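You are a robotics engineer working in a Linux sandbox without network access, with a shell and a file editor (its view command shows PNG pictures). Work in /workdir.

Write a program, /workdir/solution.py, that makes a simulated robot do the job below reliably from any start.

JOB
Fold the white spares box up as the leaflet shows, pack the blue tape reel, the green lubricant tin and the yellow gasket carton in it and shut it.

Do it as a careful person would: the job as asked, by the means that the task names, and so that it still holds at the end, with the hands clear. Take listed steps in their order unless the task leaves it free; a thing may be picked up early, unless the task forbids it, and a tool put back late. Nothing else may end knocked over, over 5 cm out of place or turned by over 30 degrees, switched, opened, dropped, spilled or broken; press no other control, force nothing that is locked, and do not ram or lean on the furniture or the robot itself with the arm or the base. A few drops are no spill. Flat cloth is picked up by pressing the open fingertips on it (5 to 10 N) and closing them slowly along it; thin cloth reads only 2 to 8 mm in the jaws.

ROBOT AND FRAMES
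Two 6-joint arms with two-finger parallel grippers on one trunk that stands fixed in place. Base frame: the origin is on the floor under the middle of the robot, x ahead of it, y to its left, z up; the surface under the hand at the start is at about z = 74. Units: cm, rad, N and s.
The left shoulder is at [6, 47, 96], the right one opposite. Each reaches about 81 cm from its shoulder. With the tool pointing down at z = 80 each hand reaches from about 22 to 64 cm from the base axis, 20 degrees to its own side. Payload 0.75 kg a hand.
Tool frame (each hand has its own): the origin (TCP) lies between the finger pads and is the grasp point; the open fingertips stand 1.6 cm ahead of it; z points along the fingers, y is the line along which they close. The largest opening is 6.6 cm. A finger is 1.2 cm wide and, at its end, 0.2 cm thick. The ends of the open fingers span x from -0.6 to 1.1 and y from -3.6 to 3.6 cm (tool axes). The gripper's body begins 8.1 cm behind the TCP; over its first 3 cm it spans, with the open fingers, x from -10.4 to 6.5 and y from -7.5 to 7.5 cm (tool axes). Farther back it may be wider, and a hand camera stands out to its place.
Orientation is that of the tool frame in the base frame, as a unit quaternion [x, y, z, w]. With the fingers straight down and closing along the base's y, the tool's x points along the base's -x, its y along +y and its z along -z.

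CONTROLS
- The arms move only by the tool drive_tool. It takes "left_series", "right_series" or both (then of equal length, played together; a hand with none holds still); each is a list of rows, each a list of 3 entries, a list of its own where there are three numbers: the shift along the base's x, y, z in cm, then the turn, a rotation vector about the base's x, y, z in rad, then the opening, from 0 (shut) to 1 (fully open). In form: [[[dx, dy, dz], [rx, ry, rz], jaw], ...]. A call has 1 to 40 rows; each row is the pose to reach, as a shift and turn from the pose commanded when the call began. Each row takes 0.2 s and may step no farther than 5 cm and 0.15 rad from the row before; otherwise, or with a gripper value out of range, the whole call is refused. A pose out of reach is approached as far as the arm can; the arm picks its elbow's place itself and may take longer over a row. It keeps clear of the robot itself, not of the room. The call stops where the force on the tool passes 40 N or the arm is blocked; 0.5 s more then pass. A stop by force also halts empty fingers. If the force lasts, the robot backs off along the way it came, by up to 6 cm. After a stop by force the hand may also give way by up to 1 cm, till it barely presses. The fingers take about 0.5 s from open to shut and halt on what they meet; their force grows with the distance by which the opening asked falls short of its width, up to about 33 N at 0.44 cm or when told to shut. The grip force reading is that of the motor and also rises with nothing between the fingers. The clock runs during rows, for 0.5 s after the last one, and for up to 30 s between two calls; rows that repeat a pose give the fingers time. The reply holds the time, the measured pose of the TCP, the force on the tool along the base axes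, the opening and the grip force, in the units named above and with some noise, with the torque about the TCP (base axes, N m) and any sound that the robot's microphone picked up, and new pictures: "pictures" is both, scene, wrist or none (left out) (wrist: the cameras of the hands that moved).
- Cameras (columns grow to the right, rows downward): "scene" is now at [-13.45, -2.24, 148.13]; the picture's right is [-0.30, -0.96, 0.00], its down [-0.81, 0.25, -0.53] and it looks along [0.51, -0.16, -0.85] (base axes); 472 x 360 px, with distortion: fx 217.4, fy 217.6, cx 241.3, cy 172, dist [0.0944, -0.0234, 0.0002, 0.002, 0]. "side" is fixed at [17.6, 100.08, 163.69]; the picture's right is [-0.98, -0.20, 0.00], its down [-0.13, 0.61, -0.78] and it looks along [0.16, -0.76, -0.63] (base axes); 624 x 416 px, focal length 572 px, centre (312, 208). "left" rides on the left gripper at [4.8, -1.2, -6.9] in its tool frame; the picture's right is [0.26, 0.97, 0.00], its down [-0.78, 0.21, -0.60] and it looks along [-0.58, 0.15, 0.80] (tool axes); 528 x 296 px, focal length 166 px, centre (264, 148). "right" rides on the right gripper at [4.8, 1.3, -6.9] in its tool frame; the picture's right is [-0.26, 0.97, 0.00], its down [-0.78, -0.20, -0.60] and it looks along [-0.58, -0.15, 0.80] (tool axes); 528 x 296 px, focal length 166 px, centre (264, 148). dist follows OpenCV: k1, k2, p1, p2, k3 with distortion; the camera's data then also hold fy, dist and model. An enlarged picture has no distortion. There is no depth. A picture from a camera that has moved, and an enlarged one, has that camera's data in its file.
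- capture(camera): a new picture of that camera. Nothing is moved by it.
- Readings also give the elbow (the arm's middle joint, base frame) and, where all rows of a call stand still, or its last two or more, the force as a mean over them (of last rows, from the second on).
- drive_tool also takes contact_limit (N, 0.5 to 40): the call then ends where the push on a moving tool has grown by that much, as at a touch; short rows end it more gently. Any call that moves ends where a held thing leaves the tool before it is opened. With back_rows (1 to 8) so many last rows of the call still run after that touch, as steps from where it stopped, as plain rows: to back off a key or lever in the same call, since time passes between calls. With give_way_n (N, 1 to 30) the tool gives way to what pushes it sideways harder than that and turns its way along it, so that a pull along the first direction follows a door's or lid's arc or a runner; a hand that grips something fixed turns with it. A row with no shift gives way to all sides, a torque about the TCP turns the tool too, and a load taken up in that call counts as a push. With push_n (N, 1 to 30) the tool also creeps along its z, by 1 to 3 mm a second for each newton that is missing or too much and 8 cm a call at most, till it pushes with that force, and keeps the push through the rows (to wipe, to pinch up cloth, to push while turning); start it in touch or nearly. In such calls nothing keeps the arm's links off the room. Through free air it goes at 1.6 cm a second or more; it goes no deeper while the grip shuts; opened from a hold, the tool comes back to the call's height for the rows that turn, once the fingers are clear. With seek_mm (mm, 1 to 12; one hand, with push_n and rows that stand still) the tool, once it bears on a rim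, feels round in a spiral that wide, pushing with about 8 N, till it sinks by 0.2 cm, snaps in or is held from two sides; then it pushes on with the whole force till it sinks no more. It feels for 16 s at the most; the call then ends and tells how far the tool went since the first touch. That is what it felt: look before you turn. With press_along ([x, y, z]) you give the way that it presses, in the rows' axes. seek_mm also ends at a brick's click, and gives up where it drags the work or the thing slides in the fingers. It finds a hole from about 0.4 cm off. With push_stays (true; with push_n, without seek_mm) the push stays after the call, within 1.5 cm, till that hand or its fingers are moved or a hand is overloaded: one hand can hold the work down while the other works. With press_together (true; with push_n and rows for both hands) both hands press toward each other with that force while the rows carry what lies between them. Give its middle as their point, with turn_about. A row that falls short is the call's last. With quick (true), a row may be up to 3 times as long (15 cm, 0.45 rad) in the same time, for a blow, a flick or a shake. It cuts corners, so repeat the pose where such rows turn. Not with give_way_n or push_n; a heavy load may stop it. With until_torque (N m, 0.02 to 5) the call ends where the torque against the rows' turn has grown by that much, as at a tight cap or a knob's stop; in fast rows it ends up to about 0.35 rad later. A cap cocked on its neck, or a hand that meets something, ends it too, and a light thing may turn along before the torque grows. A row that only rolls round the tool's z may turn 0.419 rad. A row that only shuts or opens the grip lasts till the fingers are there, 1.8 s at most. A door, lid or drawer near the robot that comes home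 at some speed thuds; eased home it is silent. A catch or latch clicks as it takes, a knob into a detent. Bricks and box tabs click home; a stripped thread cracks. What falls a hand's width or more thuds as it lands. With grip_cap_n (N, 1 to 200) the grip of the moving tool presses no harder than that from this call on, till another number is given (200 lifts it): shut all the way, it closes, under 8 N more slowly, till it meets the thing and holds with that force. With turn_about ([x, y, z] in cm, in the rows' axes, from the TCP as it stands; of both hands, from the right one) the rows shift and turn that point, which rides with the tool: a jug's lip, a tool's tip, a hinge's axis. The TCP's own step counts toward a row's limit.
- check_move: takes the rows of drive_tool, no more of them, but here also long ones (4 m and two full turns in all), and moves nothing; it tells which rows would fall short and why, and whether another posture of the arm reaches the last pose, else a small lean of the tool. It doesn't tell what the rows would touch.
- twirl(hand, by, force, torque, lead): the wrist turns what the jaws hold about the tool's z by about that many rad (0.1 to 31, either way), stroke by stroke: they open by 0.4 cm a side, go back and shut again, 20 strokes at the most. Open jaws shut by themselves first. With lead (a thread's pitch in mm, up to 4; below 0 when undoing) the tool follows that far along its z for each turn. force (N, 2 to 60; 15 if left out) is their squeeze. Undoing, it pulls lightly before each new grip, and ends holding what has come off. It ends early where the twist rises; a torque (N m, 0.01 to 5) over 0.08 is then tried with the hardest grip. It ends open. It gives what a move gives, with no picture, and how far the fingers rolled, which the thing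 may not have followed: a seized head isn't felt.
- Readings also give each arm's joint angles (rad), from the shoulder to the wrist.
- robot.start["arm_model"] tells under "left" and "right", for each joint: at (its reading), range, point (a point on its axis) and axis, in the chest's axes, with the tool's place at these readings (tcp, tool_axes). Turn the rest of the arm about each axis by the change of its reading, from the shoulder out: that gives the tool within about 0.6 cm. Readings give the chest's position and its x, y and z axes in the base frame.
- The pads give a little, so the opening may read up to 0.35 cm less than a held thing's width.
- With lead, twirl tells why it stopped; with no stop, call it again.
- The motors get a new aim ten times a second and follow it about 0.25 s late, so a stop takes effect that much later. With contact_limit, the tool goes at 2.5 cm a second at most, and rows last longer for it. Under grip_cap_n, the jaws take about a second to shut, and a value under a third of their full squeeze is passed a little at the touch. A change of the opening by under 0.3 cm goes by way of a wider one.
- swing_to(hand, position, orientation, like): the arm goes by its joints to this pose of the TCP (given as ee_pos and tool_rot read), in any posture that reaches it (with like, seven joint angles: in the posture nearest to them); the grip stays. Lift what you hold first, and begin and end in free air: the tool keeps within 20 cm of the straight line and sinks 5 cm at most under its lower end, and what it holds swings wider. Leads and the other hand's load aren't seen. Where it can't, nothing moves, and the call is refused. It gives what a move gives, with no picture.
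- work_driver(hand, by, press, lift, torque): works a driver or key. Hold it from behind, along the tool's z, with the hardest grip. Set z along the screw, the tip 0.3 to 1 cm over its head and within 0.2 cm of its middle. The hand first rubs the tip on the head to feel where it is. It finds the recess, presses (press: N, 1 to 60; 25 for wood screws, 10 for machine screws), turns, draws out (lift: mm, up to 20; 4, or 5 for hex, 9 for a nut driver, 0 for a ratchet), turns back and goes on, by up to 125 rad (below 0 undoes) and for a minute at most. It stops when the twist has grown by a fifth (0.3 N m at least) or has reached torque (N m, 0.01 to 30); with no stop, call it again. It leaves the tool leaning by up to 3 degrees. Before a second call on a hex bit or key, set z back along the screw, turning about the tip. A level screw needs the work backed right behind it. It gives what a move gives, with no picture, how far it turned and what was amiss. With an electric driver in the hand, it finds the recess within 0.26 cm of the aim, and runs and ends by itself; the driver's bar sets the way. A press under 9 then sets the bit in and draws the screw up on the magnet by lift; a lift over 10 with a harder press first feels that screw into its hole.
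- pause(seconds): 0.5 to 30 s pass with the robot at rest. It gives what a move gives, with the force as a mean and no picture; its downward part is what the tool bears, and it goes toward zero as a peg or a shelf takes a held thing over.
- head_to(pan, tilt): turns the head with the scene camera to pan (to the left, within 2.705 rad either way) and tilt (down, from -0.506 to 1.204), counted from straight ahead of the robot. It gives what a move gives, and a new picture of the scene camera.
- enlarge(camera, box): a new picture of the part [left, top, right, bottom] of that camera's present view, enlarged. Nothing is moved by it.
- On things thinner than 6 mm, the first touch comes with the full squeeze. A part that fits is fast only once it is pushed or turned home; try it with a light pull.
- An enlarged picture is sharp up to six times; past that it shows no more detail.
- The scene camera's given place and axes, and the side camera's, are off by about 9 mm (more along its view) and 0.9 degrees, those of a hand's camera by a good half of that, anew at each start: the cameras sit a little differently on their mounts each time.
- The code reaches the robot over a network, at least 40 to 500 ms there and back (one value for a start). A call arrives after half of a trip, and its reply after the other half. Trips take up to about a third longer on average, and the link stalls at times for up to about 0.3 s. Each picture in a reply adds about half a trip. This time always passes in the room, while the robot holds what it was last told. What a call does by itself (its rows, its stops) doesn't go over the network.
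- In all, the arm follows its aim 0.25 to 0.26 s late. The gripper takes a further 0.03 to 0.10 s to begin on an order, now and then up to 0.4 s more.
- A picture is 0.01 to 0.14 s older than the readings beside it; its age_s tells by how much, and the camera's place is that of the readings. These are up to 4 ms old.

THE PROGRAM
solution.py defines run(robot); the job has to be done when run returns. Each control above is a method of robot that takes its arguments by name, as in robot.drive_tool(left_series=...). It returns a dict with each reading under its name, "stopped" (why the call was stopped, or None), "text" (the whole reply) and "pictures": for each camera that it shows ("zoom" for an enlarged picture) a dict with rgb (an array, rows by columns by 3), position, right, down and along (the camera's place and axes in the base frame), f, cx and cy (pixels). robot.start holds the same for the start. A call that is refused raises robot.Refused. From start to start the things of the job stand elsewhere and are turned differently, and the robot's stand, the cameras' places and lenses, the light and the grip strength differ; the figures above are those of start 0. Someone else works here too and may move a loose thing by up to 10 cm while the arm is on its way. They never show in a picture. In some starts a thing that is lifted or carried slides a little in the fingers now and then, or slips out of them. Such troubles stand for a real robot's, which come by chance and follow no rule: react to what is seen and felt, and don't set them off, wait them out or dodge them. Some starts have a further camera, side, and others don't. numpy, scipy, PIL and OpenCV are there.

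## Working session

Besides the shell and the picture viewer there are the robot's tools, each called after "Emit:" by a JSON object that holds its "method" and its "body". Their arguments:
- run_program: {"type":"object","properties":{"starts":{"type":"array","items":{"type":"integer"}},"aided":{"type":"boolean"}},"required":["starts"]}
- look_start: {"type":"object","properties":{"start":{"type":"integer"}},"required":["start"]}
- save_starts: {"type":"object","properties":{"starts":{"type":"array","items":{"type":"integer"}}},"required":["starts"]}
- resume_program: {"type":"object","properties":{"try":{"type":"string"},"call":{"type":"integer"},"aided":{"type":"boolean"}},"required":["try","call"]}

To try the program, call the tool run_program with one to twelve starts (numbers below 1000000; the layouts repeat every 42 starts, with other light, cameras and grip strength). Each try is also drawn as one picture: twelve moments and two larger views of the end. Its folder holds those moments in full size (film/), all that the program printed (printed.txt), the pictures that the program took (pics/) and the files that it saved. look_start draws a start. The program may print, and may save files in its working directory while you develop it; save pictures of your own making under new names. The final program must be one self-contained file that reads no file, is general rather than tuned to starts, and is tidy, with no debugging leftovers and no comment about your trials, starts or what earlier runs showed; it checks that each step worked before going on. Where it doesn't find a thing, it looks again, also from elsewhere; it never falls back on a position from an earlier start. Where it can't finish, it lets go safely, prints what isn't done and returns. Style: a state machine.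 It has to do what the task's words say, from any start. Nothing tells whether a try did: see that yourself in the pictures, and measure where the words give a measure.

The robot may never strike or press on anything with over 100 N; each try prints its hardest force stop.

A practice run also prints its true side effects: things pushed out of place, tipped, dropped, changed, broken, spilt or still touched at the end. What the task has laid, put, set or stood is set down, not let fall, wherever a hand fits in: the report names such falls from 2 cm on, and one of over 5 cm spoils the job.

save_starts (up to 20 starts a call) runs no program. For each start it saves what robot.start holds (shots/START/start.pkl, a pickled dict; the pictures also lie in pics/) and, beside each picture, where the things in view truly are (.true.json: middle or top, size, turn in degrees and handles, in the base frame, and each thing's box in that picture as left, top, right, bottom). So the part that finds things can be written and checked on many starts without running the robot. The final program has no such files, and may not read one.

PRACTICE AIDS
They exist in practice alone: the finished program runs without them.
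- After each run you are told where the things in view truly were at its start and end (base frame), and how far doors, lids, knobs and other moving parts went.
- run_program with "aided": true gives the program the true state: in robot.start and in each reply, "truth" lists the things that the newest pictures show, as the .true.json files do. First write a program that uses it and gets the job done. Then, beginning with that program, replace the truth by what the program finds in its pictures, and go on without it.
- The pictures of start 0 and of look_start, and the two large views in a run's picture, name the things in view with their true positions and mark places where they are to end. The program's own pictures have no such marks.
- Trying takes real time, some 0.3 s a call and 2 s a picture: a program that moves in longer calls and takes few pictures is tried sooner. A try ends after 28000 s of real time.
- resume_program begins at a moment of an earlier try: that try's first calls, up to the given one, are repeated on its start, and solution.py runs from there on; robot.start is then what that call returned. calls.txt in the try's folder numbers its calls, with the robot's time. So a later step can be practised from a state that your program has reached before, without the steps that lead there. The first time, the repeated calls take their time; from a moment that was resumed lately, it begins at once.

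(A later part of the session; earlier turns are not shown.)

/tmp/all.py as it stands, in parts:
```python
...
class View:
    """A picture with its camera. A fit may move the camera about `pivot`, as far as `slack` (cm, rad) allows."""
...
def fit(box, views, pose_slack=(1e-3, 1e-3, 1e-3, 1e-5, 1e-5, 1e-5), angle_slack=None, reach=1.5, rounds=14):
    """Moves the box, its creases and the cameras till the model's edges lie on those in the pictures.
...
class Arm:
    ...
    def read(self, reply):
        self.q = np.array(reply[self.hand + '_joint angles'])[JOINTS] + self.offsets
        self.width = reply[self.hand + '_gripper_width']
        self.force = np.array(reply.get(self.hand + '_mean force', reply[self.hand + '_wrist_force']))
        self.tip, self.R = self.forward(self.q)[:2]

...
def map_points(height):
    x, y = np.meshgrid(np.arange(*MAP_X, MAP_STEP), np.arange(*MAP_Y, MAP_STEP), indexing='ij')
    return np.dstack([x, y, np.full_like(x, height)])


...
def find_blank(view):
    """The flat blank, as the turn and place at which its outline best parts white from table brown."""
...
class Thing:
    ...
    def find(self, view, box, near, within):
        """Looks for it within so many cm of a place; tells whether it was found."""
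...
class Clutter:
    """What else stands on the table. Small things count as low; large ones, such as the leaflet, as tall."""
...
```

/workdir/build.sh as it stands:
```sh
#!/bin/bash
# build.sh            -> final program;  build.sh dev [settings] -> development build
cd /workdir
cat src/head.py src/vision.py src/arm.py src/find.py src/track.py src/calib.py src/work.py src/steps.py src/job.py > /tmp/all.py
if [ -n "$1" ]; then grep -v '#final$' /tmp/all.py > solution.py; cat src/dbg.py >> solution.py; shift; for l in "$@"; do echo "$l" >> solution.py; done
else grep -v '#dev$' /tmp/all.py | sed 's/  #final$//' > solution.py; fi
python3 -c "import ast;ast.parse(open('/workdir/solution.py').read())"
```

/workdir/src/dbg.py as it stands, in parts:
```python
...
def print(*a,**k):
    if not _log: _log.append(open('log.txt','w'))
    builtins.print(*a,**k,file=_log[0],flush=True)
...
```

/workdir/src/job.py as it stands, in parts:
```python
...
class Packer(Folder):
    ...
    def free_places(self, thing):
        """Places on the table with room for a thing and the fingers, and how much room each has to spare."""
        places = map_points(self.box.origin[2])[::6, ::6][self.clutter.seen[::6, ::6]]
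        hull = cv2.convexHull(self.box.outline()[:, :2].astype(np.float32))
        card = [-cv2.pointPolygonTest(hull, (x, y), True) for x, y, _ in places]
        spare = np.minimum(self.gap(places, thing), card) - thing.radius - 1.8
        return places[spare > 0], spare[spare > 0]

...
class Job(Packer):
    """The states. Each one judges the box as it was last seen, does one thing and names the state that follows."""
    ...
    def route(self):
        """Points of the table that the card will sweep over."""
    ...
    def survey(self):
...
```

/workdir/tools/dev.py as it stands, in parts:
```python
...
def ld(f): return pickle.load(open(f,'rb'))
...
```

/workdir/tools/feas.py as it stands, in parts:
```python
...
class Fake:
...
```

```bash
cd /workdir; cat src/find.py src/calib.py; cat /tmp/t.py; cat tools/dev.py
```

```text
# ---------------------------------------------------------------- finding things on the table
MAP_X, MAP_Y, MAP_STEP = (5.0, 80.0), (-45.0, 65.0), 0.25
STAND_EDGE, STAND_TOP = 19.5, 85.5


def map_points(height):
    x, y = np.meshgrid(np.arange(*MAP_X, MAP_STEP), np.arange(*MAP_Y, MAP_STEP), indexing='ij')
    return np.dstack([x, y, np.full_like(x, height)])


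def map_cells(points):
    return (np.asarray(points)[..., :2] - [MAP_X[0], MAP_Y[0]]) / MAP_STEP


def disc(diameter):
    return cv2.getStructuringElement(cv2.MORPH_ELLIPSE, (int(diameter / MAP_STEP) | 1,) * 2)


def morph(mask, how, diameter):
    return cv2.morphologyEx(mask.astype(np.uint8), how, disc(diameter)) > 0


def distances(mask):
    return cv2.distanceTransform((~mask).astype(np.uint8), cv2.DIST_L2, 5) * MAP_STEP


def find_blank(view):
    """The flat blank, as the turn and place at which its outline best parts white from table brown."""
    px = view.project(map_points(TABLE + CARD))
    light, brown = view.sample(view.light, px), view.sample(view.brown, px)
    seen = view.inside(px)
    white_level = np.percentile(light[seen], 95)
    white = (light > white_level - 0.45) & seen
    table = (brown > np.median(brown[white]) + 0.25) & ~white & seen
    half = int(30 / MAP_STEP)
    white, table = (np.pad(m.astype(np.float32), half) for m in (white, table))
    best = (-np.inf,)
    for yaw in np.radians(np.arange(-180, 180, 4)):
        shape = np.zeros((2 * half + 1,) * 2, np.uint8)
        for _, _, _, outline in PANELS.values():
            corners = np.array(outline) @ turn([0, 0, yaw])[:2, :2].T / MAP_STEP + half
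            cv2.fillPoly(shape, [np.round(corners[:, ::-1]).astype(np.int32)], 1)
        ring = (cv2.dilate(shape, np.ones((13, 13), np.uint8)) - shape).astype(np.float32)
        shape = shape.astype(np.float32)
        score = (cv2.matchTemplate(white, 0.3 * shape - ring, cv2.TM_CCORR)
                 + cv2.matchTemplate(table, ring - 1.5 * shape, cv2.TM_CCORR))
        i, j = np.unravel_index(np.argmax(score), score.shape)
        if score[i, j] > best[0]:
            best = (score[i, j], MAP_X[0] + i * MAP_STEP, MAP_Y[0] + j * MAP_STEP, yaw)
    return Box([best[1], best[2], TABLE], best[3]), best[0] * MAP_STEP ** 2


class Thing:
    """One of the things to pack: a flat block with rounded corners, told by its colour. Its place is under its middle."""

    def __init__(self, name, size, rounding, colour, slot):
        self.name, self.size, self.rounding, self.colour, self.slot = name, np.array(size), rounding, colour, np.array(slot)
        self.round, self.radius = rounding > 1, np.mean(size[:2]) / 2 + (rounding < 1)
        self.place, self.yaw, self.inside = None, 0.0, False

    def solid(self, place, yaw):
        """Points round its lower and upper rim."""
        a = np.linspace(0, 2 * np.pi, 32, endpoint=False) + 0.1
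        out = np.c_[np.cos(a), np.sin(a)]
        rim = np.sign(out) * (self.size[:2] / 2 - self.rounding) + self.rounding * out
        return np.vstack([np.c_[rim, np.full(len(a), h)] for h in (0, self.size[2])]) @ turn(UP * yaw).T + place

    def gap(self, points):
        """How far each point is from it."""
        p = (points - self.place) @ turn(UP * self.yaw)
        beside = np.linalg.norm(np.maximum(np.abs(p[..., :2]) - self.size[:2] / 2 + self.rounding, 0), axis=-1) - self.rounding
        return np.maximum(beside, p[..., 2] - self.size[2])

    def guesses(self, view, mask, near, within):
        """The places and turns at which its top best covers the pixels of its colour."""
        points = map_points(TABLE + 0.8 * self.size[2])
        px = view.project(points)
        top = morph((view.sample(mask, px) > 0) & view.inside(px), cv2.MORPH_CLOSE, 1.0).astype(np.float32)
        cells = MAP_STEP * np.dstack([*np.mgrid[-22:23, -22:23], np.full((45, 45), -99)])
        probe, scores = copy(self), []
        yaws = [0.0] if self.round else np.radians(np.arange(0, 180, 15))
        for probe.place, probe.yaw in product([np.zeros(3)], yaws):
            gap = probe.gap(cells)
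            kernel = (gap < 0) - 1.0 * ((gap > 0.7) & (gap < 1.7))
            scores.append(cv2.filter2D(top, -1, kernel / np.sum(gap < 0)))
        score = np.max(scores, 0) * (np.linalg.norm(points[..., :2] - near[:2], axis=2) < within)
        for _ in range(4):
            cell = np.unravel_index(np.argmax(score), score.shape)
            if score[cell] < 0.3:
                return
            yield points[cell] * [1, 1, 0], yaws[np.argmax([s[cell] for s in scores])]
            score[np.linalg.norm(points - points[cell], axis=2) < 3] = 0

    def match(self, view, mask, place, yaw):
        """Moves its outline onto that of the coloured patch there: (misfit in cm, place, turn)."""
        window = np.zeros(mask.shape, np.uint8)
        grown = place + (self.solid(place, yaw) - place) * [1.3, 1.3, 1]
        cv2.fillConvexPoly(window, cv2.convexHull(np.round(view.project(grown)).astype(np.int32)), 1)
        patch = np.argwhere(mask & window)[:, ::-1]
        if len(patch) < 20:
            return np.inf, place, yaw
        a = np.linspace(0, 2 * np.pi, 36, endpoint=False)
        ways = np.array([np.cos(a), np.sin(a)])
        scale = np.linalg.norm(place - view.eye) / view.f[0]

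        def reach(x):
            return scale * (view.project(self.solid(np.r_[x[:2], place[2]], x[2])) @ ways).max(0)

        seen, x = scale * ((patch @ ways).max(0) + 0.5), np.r_[place[:2], yaw]
        for _ in range(10):
            miss = seen - reach(x)
            J = np.array([reach(x + 0.02 * e) - reach(x - 0.02 * e) for e in np.eye(3)]).T / 0.04
            weight = 1 / (1 + (miss / 0.15) ** 2)
            x += np.linalg.solve(J.T @ (J * weight[:, None]) + 0.3 * np.eye(3), J.T @ (weight * miss))
        return np.mean(np.minimum(np.abs(miss), 0.8)), np.r_[x[:2], place[2]], x[2]

    def find(self, view, box, near, within):
        """Looks for it within so many cm of a place; tells whether it was found."""
        mask = cv2.morphologyEx(self.colour(*view.hues()).astype(np.uint8), cv2.MORPH_OPEN, np.ones((2, 2), np.uint8), anchor=(0, 0))
        found = [self.match(view, mask, place + (box.origin[2] + CARD * box.holds(place)) * UP, yaw)
                 for place, yaw in self.guesses(view, mask, near, within)]
        misfit, place, yaw = min(found, key=lambda f: f[0], default=(np.inf, None, 0))
        self.misfits = [round(float(f[0]), 2) for f in found]  #dev
        if misfit < 0.3:
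            self.place, self.yaw, self.inside = place, yaw, box.holds(place)
        return misfit < 0.3


def things():
    return [Thing('blue tape reel', (5.0, 5.0, 1.6), 2.5, lambda red, yellow: yellow < -0.2, (-5.1, 0.6)),
            Thing('green lubricant tin', (4.4, 4.4, 1.7), 2.2, lambda red, yellow: (red < -0.15) & (yellow > 0.05), (0.1, -0.3)),
            Thing('yellow gasket carton', (6.2, 4.2, 1.8), 0.05, lambda red, yellow: (yellow > 0.52) & (red < 0.3), (5.5, 0.4))]


class Clutter:
    """What else stands on the table. Small things count as low; large ones, such as the leaflet, as tall."""
    LOW = 3.4

    def __init__(self, view, box, things):
        points = map_points(TABLE)
        px = view.project(points)
        light, red, yellow = (view.sample(image, px) for image in (view.light, *view.hues()))
        hidden = STAND_EDGE + (STAND_EDGE - view.eye[0]) * (STAND_TOP - TABLE) / (view.eye[2] - STAND_TOP)
        self.seen = view.inside(px) & (points[..., 0] > hidden)
        own = np.zeros(light.shape, np.uint8)
        for solid in [box.world(np.c_[p[3], np.zeros(len(p[3]))]) for p in PANELS.values()] + [t.solid(t.place, t.yaw) for t in things]:
            shadow = view.eye + (solid - view.eye) * ((TABLE - view.eye[2]) / (solid[:, 2:] - view.eye[2]))
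            cv2.fillConvexPoly(own, cv2.convexHull(np.round(map_cells(shadow)[:, ::-1]).astype(np.int32)), 1)
        known = self.seen & ~morph(own, cv2.MORPH_DILATE, 2.2)
        wood = (red > 0.09) & (yellow > 0.03) & (yellow < 0.5)
        near = known & (points[..., 0] < 58)
        grey_bench = (wood & near).sum(0) < 0.3 * near.sum(0)
        light, red, yellow = (image - np.where(grey_bench, *(np.median(image[near & side]) if np.any(near & side) else 0 for side in (grey_bench, wood)))
                              for image in (light, red, yellow))
        rough = cv2.morphologyEx(light, cv2.MORPH_GRADIENT, disc(0.75))
        free = np.where(grey_bench, (np.hypot(red, yellow) < 0.075) & (light < 0.35) & (rough < 0.13), wood & (rough < 0.24)) & (light > -0.8)
        seam = morph(np.tile(grey_bench, (len(light), 1)), cv2.MORPH_GRADIENT, 3)
        taken = morph(known & ~seam & ~morph(free | ~known, cv2.MORPH_OPEN, 2.25), cv2.MORPH_OPEN, 1.75)
        self.tall = distances(morph(taken, cv2.MORPH_OPEN, 9))
        first = int(map_cells([hidden, 0])[0]) + 1
        taken[:first] = taken[first:first + int(6 / MAP_STEP)].any(0)
        self.low = distances(taken)

    def gap(self, points):
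        """How far each point is from the clutter."""
        i, j = np.moveaxis(np.clip(np.round(map_cells(points)), 0, np.array(self.low.shape) - 1).astype(int), -1, 0)
        height = points[..., 2] - TABLE
        return np.minimum(np.maximum(self.low[i, j], height - self.LOW), np.maximum(self.tall[i, j], 0.15 * height))


# ---------------------------------------------------------------- clearance
# The hand's body as blocks (low and high corner), from the middle of the fingertips in tool axes.
BLOCKS = np.array([[[-2, -7.6, -12.5], [2, 7.6, -9.3]], [[2, -3, -16], [5, 3, -8.8]], [[5, -3, -16], [7.5, 3, -10]],
                   [[-10.4, -3, -16], [-2, 3, -11.5]], [[-12, -3, -17], [-10.4, 3, -13]], [[-3.5, -3.5, -24], [3.5, 3.5, -12.5]]])


def block_points(blocks, spacing=2.5):
    grids = [np.meshgrid(*[np.linspace(a, b, int((b - a) / spacing) + 2) for a, b in zip(*block)]) for block in blocks]
    return np.vstack([np.reshape(grid, (3, -1)).T for grid in grids])


BODY = block_points(BLOCKS)


@cache
def finger_blocks(width):
    return np.array([[[-0.5 - 0.17 * d, min(inner, outer), -d], [0.5 + 0.17 * d, max(inner, outer), 3.1 - d]]
                     for d in (3.1, 6.2, 9.3) for side in (-1, 1)
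                     for inner, outer in [(side * width / 2, side * (width / 2 + 0.2 + min(0.33 * d, 2.4)))]])


def block_gap(points, pose, blocks=BLOCKS):
    """The least distance of the points from the blocks of a hand in this pose."""
    p = (points - pose[0]) @ pose[1]
    x, y, z = (np.maximum(blocks[:, :1, i] - p[:, i], p[:, i] - blocks[:, 1:, i]) for i in range(3))
    deepest = np.maximum(np.maximum(x, y), z).min()
    return deepest if deepest < 0 else np.sqrt((np.maximum(x, 0) ** 2 + np.maximum(y, 0) ** 2 + np.maximum(z, 0) ** 2).min())


@cache
def hand_shape(width):
    return np.vstack([BODY, block_points(finger_blocks(width), 9)]), np.vstack([BLOCKS, finger_blocks(width)])


HAND = hand_shape(OPENING)[0]


def hand_gap(pose, width, other_pose, other_width):
    return min(block_gap(a[0] + hand_shape(wa)[0] @ a[1].T, b, hand_shape(wb)[1])
               for a, wa, b, wb in ((pose, width, other_pose, other_width), (other_pose, other_width, pose, width)))


def clearance(tip, R):
    """How far the hand's body stays from low things on the table and from the robot's own stand."""
    p = np.vstack([tip + BODY @ R.T, tip - R[:, 2] * np.array([[0], [4], [7]])])
    stand = np.maximum(p[:, 0] - STAND_EDGE, p[:, 2] - STAND_TOP)
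    return min(p[:len(BODY), 2].min() - TABLE - 2.0, stand.min())


# ---------------------------------------------------------------- calibration
def camera_on_fingers(arm, pic):
    """How far the hand camera sits from its given place, told by the open fingertips' outline, and how well that fits."""
    view = View(pic)
    tip, R = arm.forward(arm.q - arm.offsets)[:2]
    points, normals = [], []
    for side in (-1, 1):
        corners = np.array([(0.92, 0.9, -2), (0.5, 0.15, 0), (0.5, 0, 0), (-0.5, 0, 0), (-1.1, 0.14, -2)])
        corners = tip + ((corners + [0, OPENING / 2, 0]) * [1, side, 1]) @ R.T
        px = view.project(corners)
        for i in (0, 2, 3):
            normal = unit((px[i + 1] - px[i])[::-1] * [1, -1])
            normal *= np.sign(normal @ (px[i] - px.mean(0)))
            for s in np.linspace(0.1, 0.9, 7):
                points.append(corners[i] + s * (corners[i + 1] - corners[i]))
                normals.append(normal)
    points, normals = np.array(points), np.array(normals)
    best = np.zeros(3)
    for span, step, gap in ((2.1, 0.15, 6), (0.3, 0.05, 3), (0.08, 0.016, 1.2)):
        grid = best + np.stack(np.meshgrid(*[np.arange(-span, span + 1e-6, step)] * 3), -1).reshape(-1, 3)
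        px = view.project(points - (grid @ R.T)[:, None])
        rise = view.sample(view.light, px + gap * normals) - view.sample(view.light, px - gap * normals)
        score = np.tanh(rise / 0.8).mean(1)
        best = grid[np.argmax(score)]
    return best, np.mean(rise[np.argmax(score)] > 0.2)


class Calibration:
    """Joint offsets and camera mounts of both arms, from pictures of the blank while it lies still."""
    OFFSETS = np.array([0.03, 0.012, 0.012, 0.07, 0.02, 0.07])
    MOUNT = np.array([0.6, 0.6, 0.6, 0.005, 0.005, 0.005])
    SCENE = np.array([1.0, 1.0, 1.0, 0.016, 0.016, 0.016])
    NOISE = np.diag([0.08] * 3 + [0.003] * 3) ** 2

    def __init__(self, rig, box, scene_pic):
        self.rig, self.box = rig, box
        self.shots = [(None, scene_pic, None)]
        self.scene = np.zeros(6)
        self.fingers = {}

    def add(self, arm, pic):
        self.shots.append((arm, pic, arm.q - arm.offsets))

    def scene_view(self, pic, slack=(0.05, 0.0005)):
        view = View(pic, slack)
        view.R, view.eye = turn(self.scene[3:]) @ view.R, view.eye + self.scene[:3]
        view.pivot = view.eye.copy()
        return view

    def measure(self, shot, wide):
        """What one picture says about the unknowns: (J, information, its vector, share of edges found)."""
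        arm, pic, q = shot
        J = np.zeros((6, 34))
        if arm is None:
            view = self.scene_view(pic, (2.0, 0.03) if wide else (0.5, 0.01))
            J[:, 28:] = np.eye(6)
        else:
            view = arm.view(pic, q + arm.offsets, (2.0, 0.08) if wide else (0.5, 0.02))
            c = 4 + 12 * HANDS.index(arm.hand)
            J[:, c:c + 6] = arm.jacobian(q + arm.offsets)
            J[:, c + 6:c + 12] = np.kron(np.eye(2), arm.forward(q + arm.offsets)[1])
        J[:3, :3] = -np.eye(3)
        J[:, 3] = -np.r_[np.cross([0, 0, 1], view.pivot - self.box.origin), 0, 0, 1]
        share, count, cov = fit(self.box.copy(), [view], reach=2.5 if wide else 0.6, rounds=18 if wide else 11)
        H = np.linalg.inv(cov[6:, 6:])
        seen = H - np.diag(1 / np.repeat(view.slack, 3) ** 2)
        soften = np.linalg.inv(np.eye(6) + seen @ self.NOISE)
        return J, soften @ seen, soften @ H @ view.twist, share if count > 25 else 0

    def refine(self, wide=()):
        arms = [self.rig.arms[h] for h in HANDS]
        found = [self.measure(shot, i in wide) for i, shot in enumerate(self.shots)]
        now = np.concatenate([[0, 0, self.box.origin[2] - TABLE, 0]]
                             + [np.r_[a.offsets, a.mount] for a in arms] + [self.scene])
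        sigma = np.concatenate([[10, 10, 0.2, 1]] + [np.r_[self.OFFSETS, self.MOUNT]] * 2 + [self.SCENE])
        for hand, mount in self.fingers.items():
            c = 10 + 12 * HANDS.index(hand)
            now[c:c + 3] -= mount
            sigma[c:c + 3] = 0.05
        good = [f for f in found if f[3] > 0.6]
        trust = np.ones(len(good))
        for _ in range(6):
            H = np.diag(1 / sigma ** 2) + sum(k * J.T @ W @ J for k, (J, W, _, _) in zip(trust, good))
            d = np.linalg.solve(H, -now / sigma ** 2 + sum(k * J.T @ g for k, (J, _, g, _) in zip(trust, good)))
            misfit = [(g - W @ J @ d) @ np.linalg.pinv(W, 1e-9) @ (g - W @ J @ d) for J, W, g, _ in good]
            trust = 1 / (1 + np.array(misfit) / 25)
        self.box.origin += d[:3]
        self.box.R = turn([0, 0, d[3]]) @ self.box.R
        for i, arm in enumerate(arms):
            change = d[4 + 12 * i:10 + 12 * i]
            arm.offsets, arm.goal, arm.q = arm.offsets + change, arm.goal + change, arm.q + change
            arm.tip, arm.R = arm.forward(arm.q)[:2]
            arm.mount = arm.mount + d[10 + 12 * i:16 + 12 * i]
        self.scene = self.scene + d[28:]
        return [round(float(f[3]), 2) for f in found], np.round(misfit, 0)

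    def postures(self, arm, count):
        """Postures above the blank that see much of its outline and differ well from each other."""
        rng = np.random.default_rng(1)
        outline = self.box.world(np.c_[SAMPLES[:, 1:3], np.zeros(len(SAMPLES))])
        options = []
        for _ in range(1500):
            tip = np.r_[rng.uniform([30, -12], [50, 40]), TABLE + rng.uniform(7, 13)]
            a, b = rng.uniform(0, 2 * np.pi, 2)
            R = axes(lean(rng.uniform(0, 32), [np.cos(a), np.sin(a)]), [np.cos(b), np.sin(b), 0])
            d = (outline - tip) @ R - [4.8, 0, -8.5]
            depth = d @ [-0.6, 0, 0.8]
            share = np.mean((np.abs(d[:, 1]) < 1.3 * depth) & (np.abs(d @ [-0.8, 0, -0.6] + 0.25 * depth) < 0.5 * depth))
            if share < 0.55 or clearance(tip, R) < 5 or (tip + BODY @ R.T)[:, 0].max() > 58:
                continue
            q = arm.posture(tip, R)
            if q is not None and q[2] > 0.6 and 0.35 < q[4] < 1.8 and abs(q[3]) < 1.0 and -1.2 < q[5] < 2.4:
                J = np.c_[arm.jacobian(q), np.kron(np.eye(2), R)] * np.r_[self.OFFSETS, self.MOUNT]
                options.append((q, share * J.T @ np.linalg.inv(self.NOISE) @ J, share))
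            if len(options) >= 60:
                break
        if len(options) < count:
            raise Failed(f'the {arm.hand} hand cannot look at the blank')
        chosen = [max(options, key=lambda o: o[2])]
        while len(chosen) < count:
            H = np.eye(12) + sum(o[1] for o in chosen)
            chosen.append(max(options, key=lambda o: np.linalg.slogdet(H + o[1])[1]))
        return [o[0] for o in chosen]
exec(open('/workdir/tools/feas.py').read())
class Halt(Exception): pass
ims=[]
for n in (8,23,9,27):
    sc,z,T,*_=ld(f'runs/078_start{n}/survey.pkl')
    v=View(z); box,_=find_blank(v); fit(box,[v],(2,2,1e-3,1e-5,1e-5,0.1))
    j=Job(Fake()); j.box=box
    for t in j.things: t.find(v,box,np.array([42,0.]),45)
    j.clutter=Clutter(v,box,j.things); j.zone=j.route()
    im=v.sample(v.rgb,v.project(map_points(TABLE))).copy()
    for m,col in ((j.clutter.low==0,(255,0,255)),(j.clutter.tall==0,(255,0,0))):
        cs,_=cv2.findContours(m.astype(np.uint8),cv2.RETR_LIST,cv2.CHAIN_APPROX_NONE); cv2.drawContours(im,cs,-1,col,1)
    for p in map_cells(j.zone.data).astype(int)[::3]:
        if 0<=p[0]<300 and 0<=p[1]<440: im[p[0],p[1]]=(0,200,255)
    only=j.only
    def fake(r,what):
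        c,arm,poses,(place,spin),_=only(r,what); t=[t for t in j.things if t.name in what][0]
        print(n,what,arm.hand,round(c,1),t.place[:2],place[:2],round(spin,1),'slant',round(np.degrees(np.arccos(-poses[1][1][2,2]))))
        cv2.arrowedLine(im,tuple(map_cells(t.place)[::-1].astype(int)),tuple(map_cells(place)[::-1].astype(int)),(255,255,0),1)
        t.place=place; t.yaw+=spin; raise Halt()
    j.only=fake
    for i in range(8):
        t0=time.time()
        try:
            if j.clear()=='sides': break
        except Halt: print('    ',round(time.time()-t0,1))
        except Failed as e: print(e); break
    ims.append(cv2.resize(im[::-1,::-1],None,fx=1.6,fy=1.6))
sheet(ims,2)
import pickle, os, time, glob, sys, json
for _f in ('head','vision','arm','find','track','calib','work','steps','job'):
    if os.path.exists(f'/workdir/src/{_f}.py'): exec(open(f'/workdir/src/{_f}.py').read())
np.set_printoptions(precision=2,suppress=True,linewidth=200)
def draw(box,view,sc=1.5):
    im=cv2.resize(view.rgb,None,fx=sc,fy=sc,interpolation=cv2.INTER_CUBIC)
    k,w,px,n,t=visible_edges(box,view)
    for p,tt in zip(px,t): cv2.circle(im,tuple(np.round(((p+.5)*sc-.5)*8).astype(int)),9,(255,0,0) if tt else (0,90,255),-1,cv2.LINE_AA,3)
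    return im
def sheet(ims,n,out='/tmp/m.png'):
    H=max(i.shape[0] for i in ims);W=max(i.shape[1] for i in ims)
    o=np.zeros((H*((len(ims)+n-1)//n),W*n,3),np.uint8)
    for i,m in enumerate(ims): o[(i//n)*H:(i//n)*H+m.shape[0],(i%n)*W:(i%n)*W+m.shape[1]]=m
    cv2.imwrite(out,o[...,::-1])
def ld(f): return pickle.load(open(f,'rb'))
def truth0(s):
    seen={}
    for f in glob.glob(f'/workdir/shots/{s}/pics/*.true.json'):
        for t in json.load(open(f))['things']: seen[t['name']]=t
    return seen
```

```bash
cd /workdir; cat tools/feas.py; cat > /tmp/t2.py <<'E'
exec(open('/workdir/tools/feas.py').read())
n=9
sc,z,T,*_=ld(f'runs/078_start{n}/survey.pkl')
v=View(z); box,_=find_blank(v); fit(box,[v],(2,2,1e-3,1e-5,1e-5,0.1))
j=Job(Fake()); j.box=box
for t in j.things: t.find(v,box,np.array([42,0.]),45)
j.clutter=Clutter(v,box,j.things); j.zone=j.route()
print(j.zone.data.min(0),j.zone.data.max(0),box.spot)
print(map_points(74)[j.clutter.seen].min(0),map_points(74)[j.clutter.seen].max(0))
E
python3 /tmp/t2.py; python3 /tmp/t.py
```

```text
exec(open('/workdir/tools/dev.py').read())
class Fake:
    start=ld('/workdir/shots/31/start.pkl')
P=Job(Fake())
def cost(f,x,y,yaw,**ang):
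    P.box=Box([x,y,74.05],np.radians(yaw),ang)
    try: return f'{next(f(P)):4.1f}'
    except Failed: return '   -'
[ 13.07 -12.1 ] [60.35 33.41] [ 27.45  21.61 -77.67   0.  ]
[ 25.5 -45.   74. ] [79.75 64.75 74.  ]
8 move the blue tape reel right 4.3 [23.43 -0.27] [ 51.5 -16.5] -0.6 slant 24
     1.3
8 move the green lubricant tin right 1.4 [37.21 -2.57] [ 35. -18.] -0.2 slant 0
     1.3
8 move the yellow gasket carton right 2.3 [45.57 -9.77] [ 51.5 -43.5] 0.0 slant 0
     0.9
23 move the green lubricant tin right 2.5 [43.26 -2.97] [ 36.5 -30. ] 0.3 slant 12
     2.7
23 move the blue tape reel left 15.5 [47.56 10.04] [39.5  1.5] -0.2 slant 0
     3.1
23 move the blue tape reel right 3.2 [39.5  1.5] [ 33.5 -39. ] 0.0 slant 12
     2.9
23 move the yellow gasket carton left 16.5 [58.36 13.08] [47. -3.] -1.0 slant 24
     1.9
23 move the yellow gasket carton right 6.3 [47. -3.] [ 60.5 -31.5] 0.2 slant 9
     1.1
9 move the blue tape reel right 2.7 [32.77  1.56] [ 54.5 -34.5] -0.1 slant 0
     1.3
9 move the yellow gasket carton right 5.7 [43.72  1.73] [ 54.5 -43.5] -0.1 slant 24
     0.8
9 move the green lubricant tin left 14.5 [51.93 10.11] [39.5 -4.5] -0.3 slant 12
     3.2
9 move the green lubricant tin right 3.1 [39.5 -4.5] [ 57.5 -27. ] 0.2 slant 0
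     1.4
27 move the blue tape reel right 2.1 [32.41 -2.72] [ 29. -18.] -0.1 slant 0
     1.2
27 move the yellow gasket carton right 2.2 [46.92 -9.95] [ 36.5 -43.5] 0.1 slant 0
     0.5
27 move the green lubricant tin right 2.5 [56.17 -9.18] [ 53. -15.] -0.0 slant 24
     0.9
```

View /tmp/m.png

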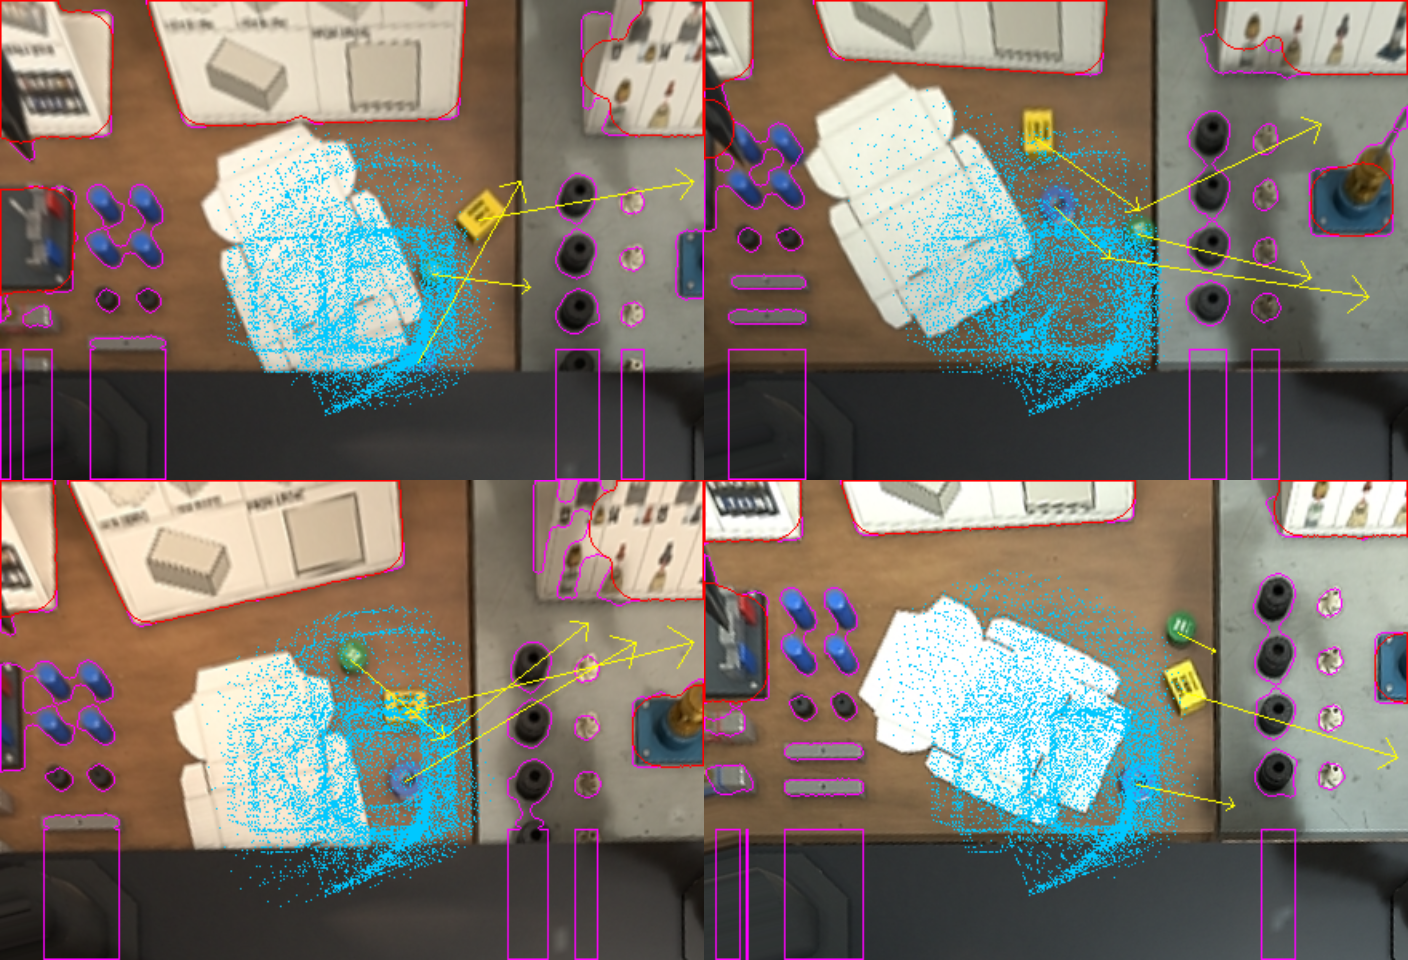

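```bash
cd /workdir; python3 - <<'E'
import re
s=open('src/job.py').read()
s=s.replace("places = map_points(self.box.origin[2])[::6, ::6][self.clutter.seen[::6, ::6]]",
"places = map_points(self.box.origin[2])[::6, 20:-20:6][self.clutter.seen[::6, 20:-20:6]]")
open('src/job.py','w').write(s)
E
python3 /tmp/t.py | grep move; ./build.sh dev; grep -c . solution.py
```

```text
8 move the blue tape reel right 4.1 [23.43 -0.27] [ 27.5 -17.5] -0.3 slant 24
8 move the green lubricant tin right 1.5 [37.21 -2.57] [ 42.5 -17.5] -0.3 slant 0
8 move the yellow gasket carton right 1.1 [45.57 -9.77] [ 51.5 -14.5] -0.1 slant 0
23 move the green lubricant tin right 2.5 [43.26 -2.97] [ 36.5 -31. ] 0.3 slant 12
23 move the blue tape reel left 15.6 [47.56 10.04] [38.   0.5] -0.2 slant 0
23 move the blue tape reel right 3.0 [38.   0.5] [ 33.5 -40. ] -0.0 slant 12
23 move the yellow gasket carton left 16.8 [58.36 13.08] [48.5 -2.5] -1.0 slant 24
23 move the yellow gasket carton right 7.4 [48.5 -2.5] [ 60.5 -32.5] 0.2 slant 15
9 move the blue tape reel right 2.7 [32.77  1.56] [ 53.  -35.5] -0.1 slant 0
9 move the yellow gasket carton right 6.9 [43.72  1.73] [ 29. -34.] 0.3 slant 24
9 move the green lubricant tin left 14.5 [51.93 10.11] [42.5 -2.5] -0.3 slant 12
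9 move the green lubricant tin right 3.7 [42.5 -2.5] [ 57.5 -26.5] -0.5 slant 12
27 move the blue tape reel right 2.0 [32.41 -2.72] [ 51.5 -16. ] 0.3 slant 0
27 move the yellow gasket carton right 4.2 [46.92 -9.95] [ 38. -40.] 0.2 slant 0
27 move the green lubricant tin right 4.5 [56.17 -9.18] [ 29.  -17.5] 1.0 slant 24
1830
```

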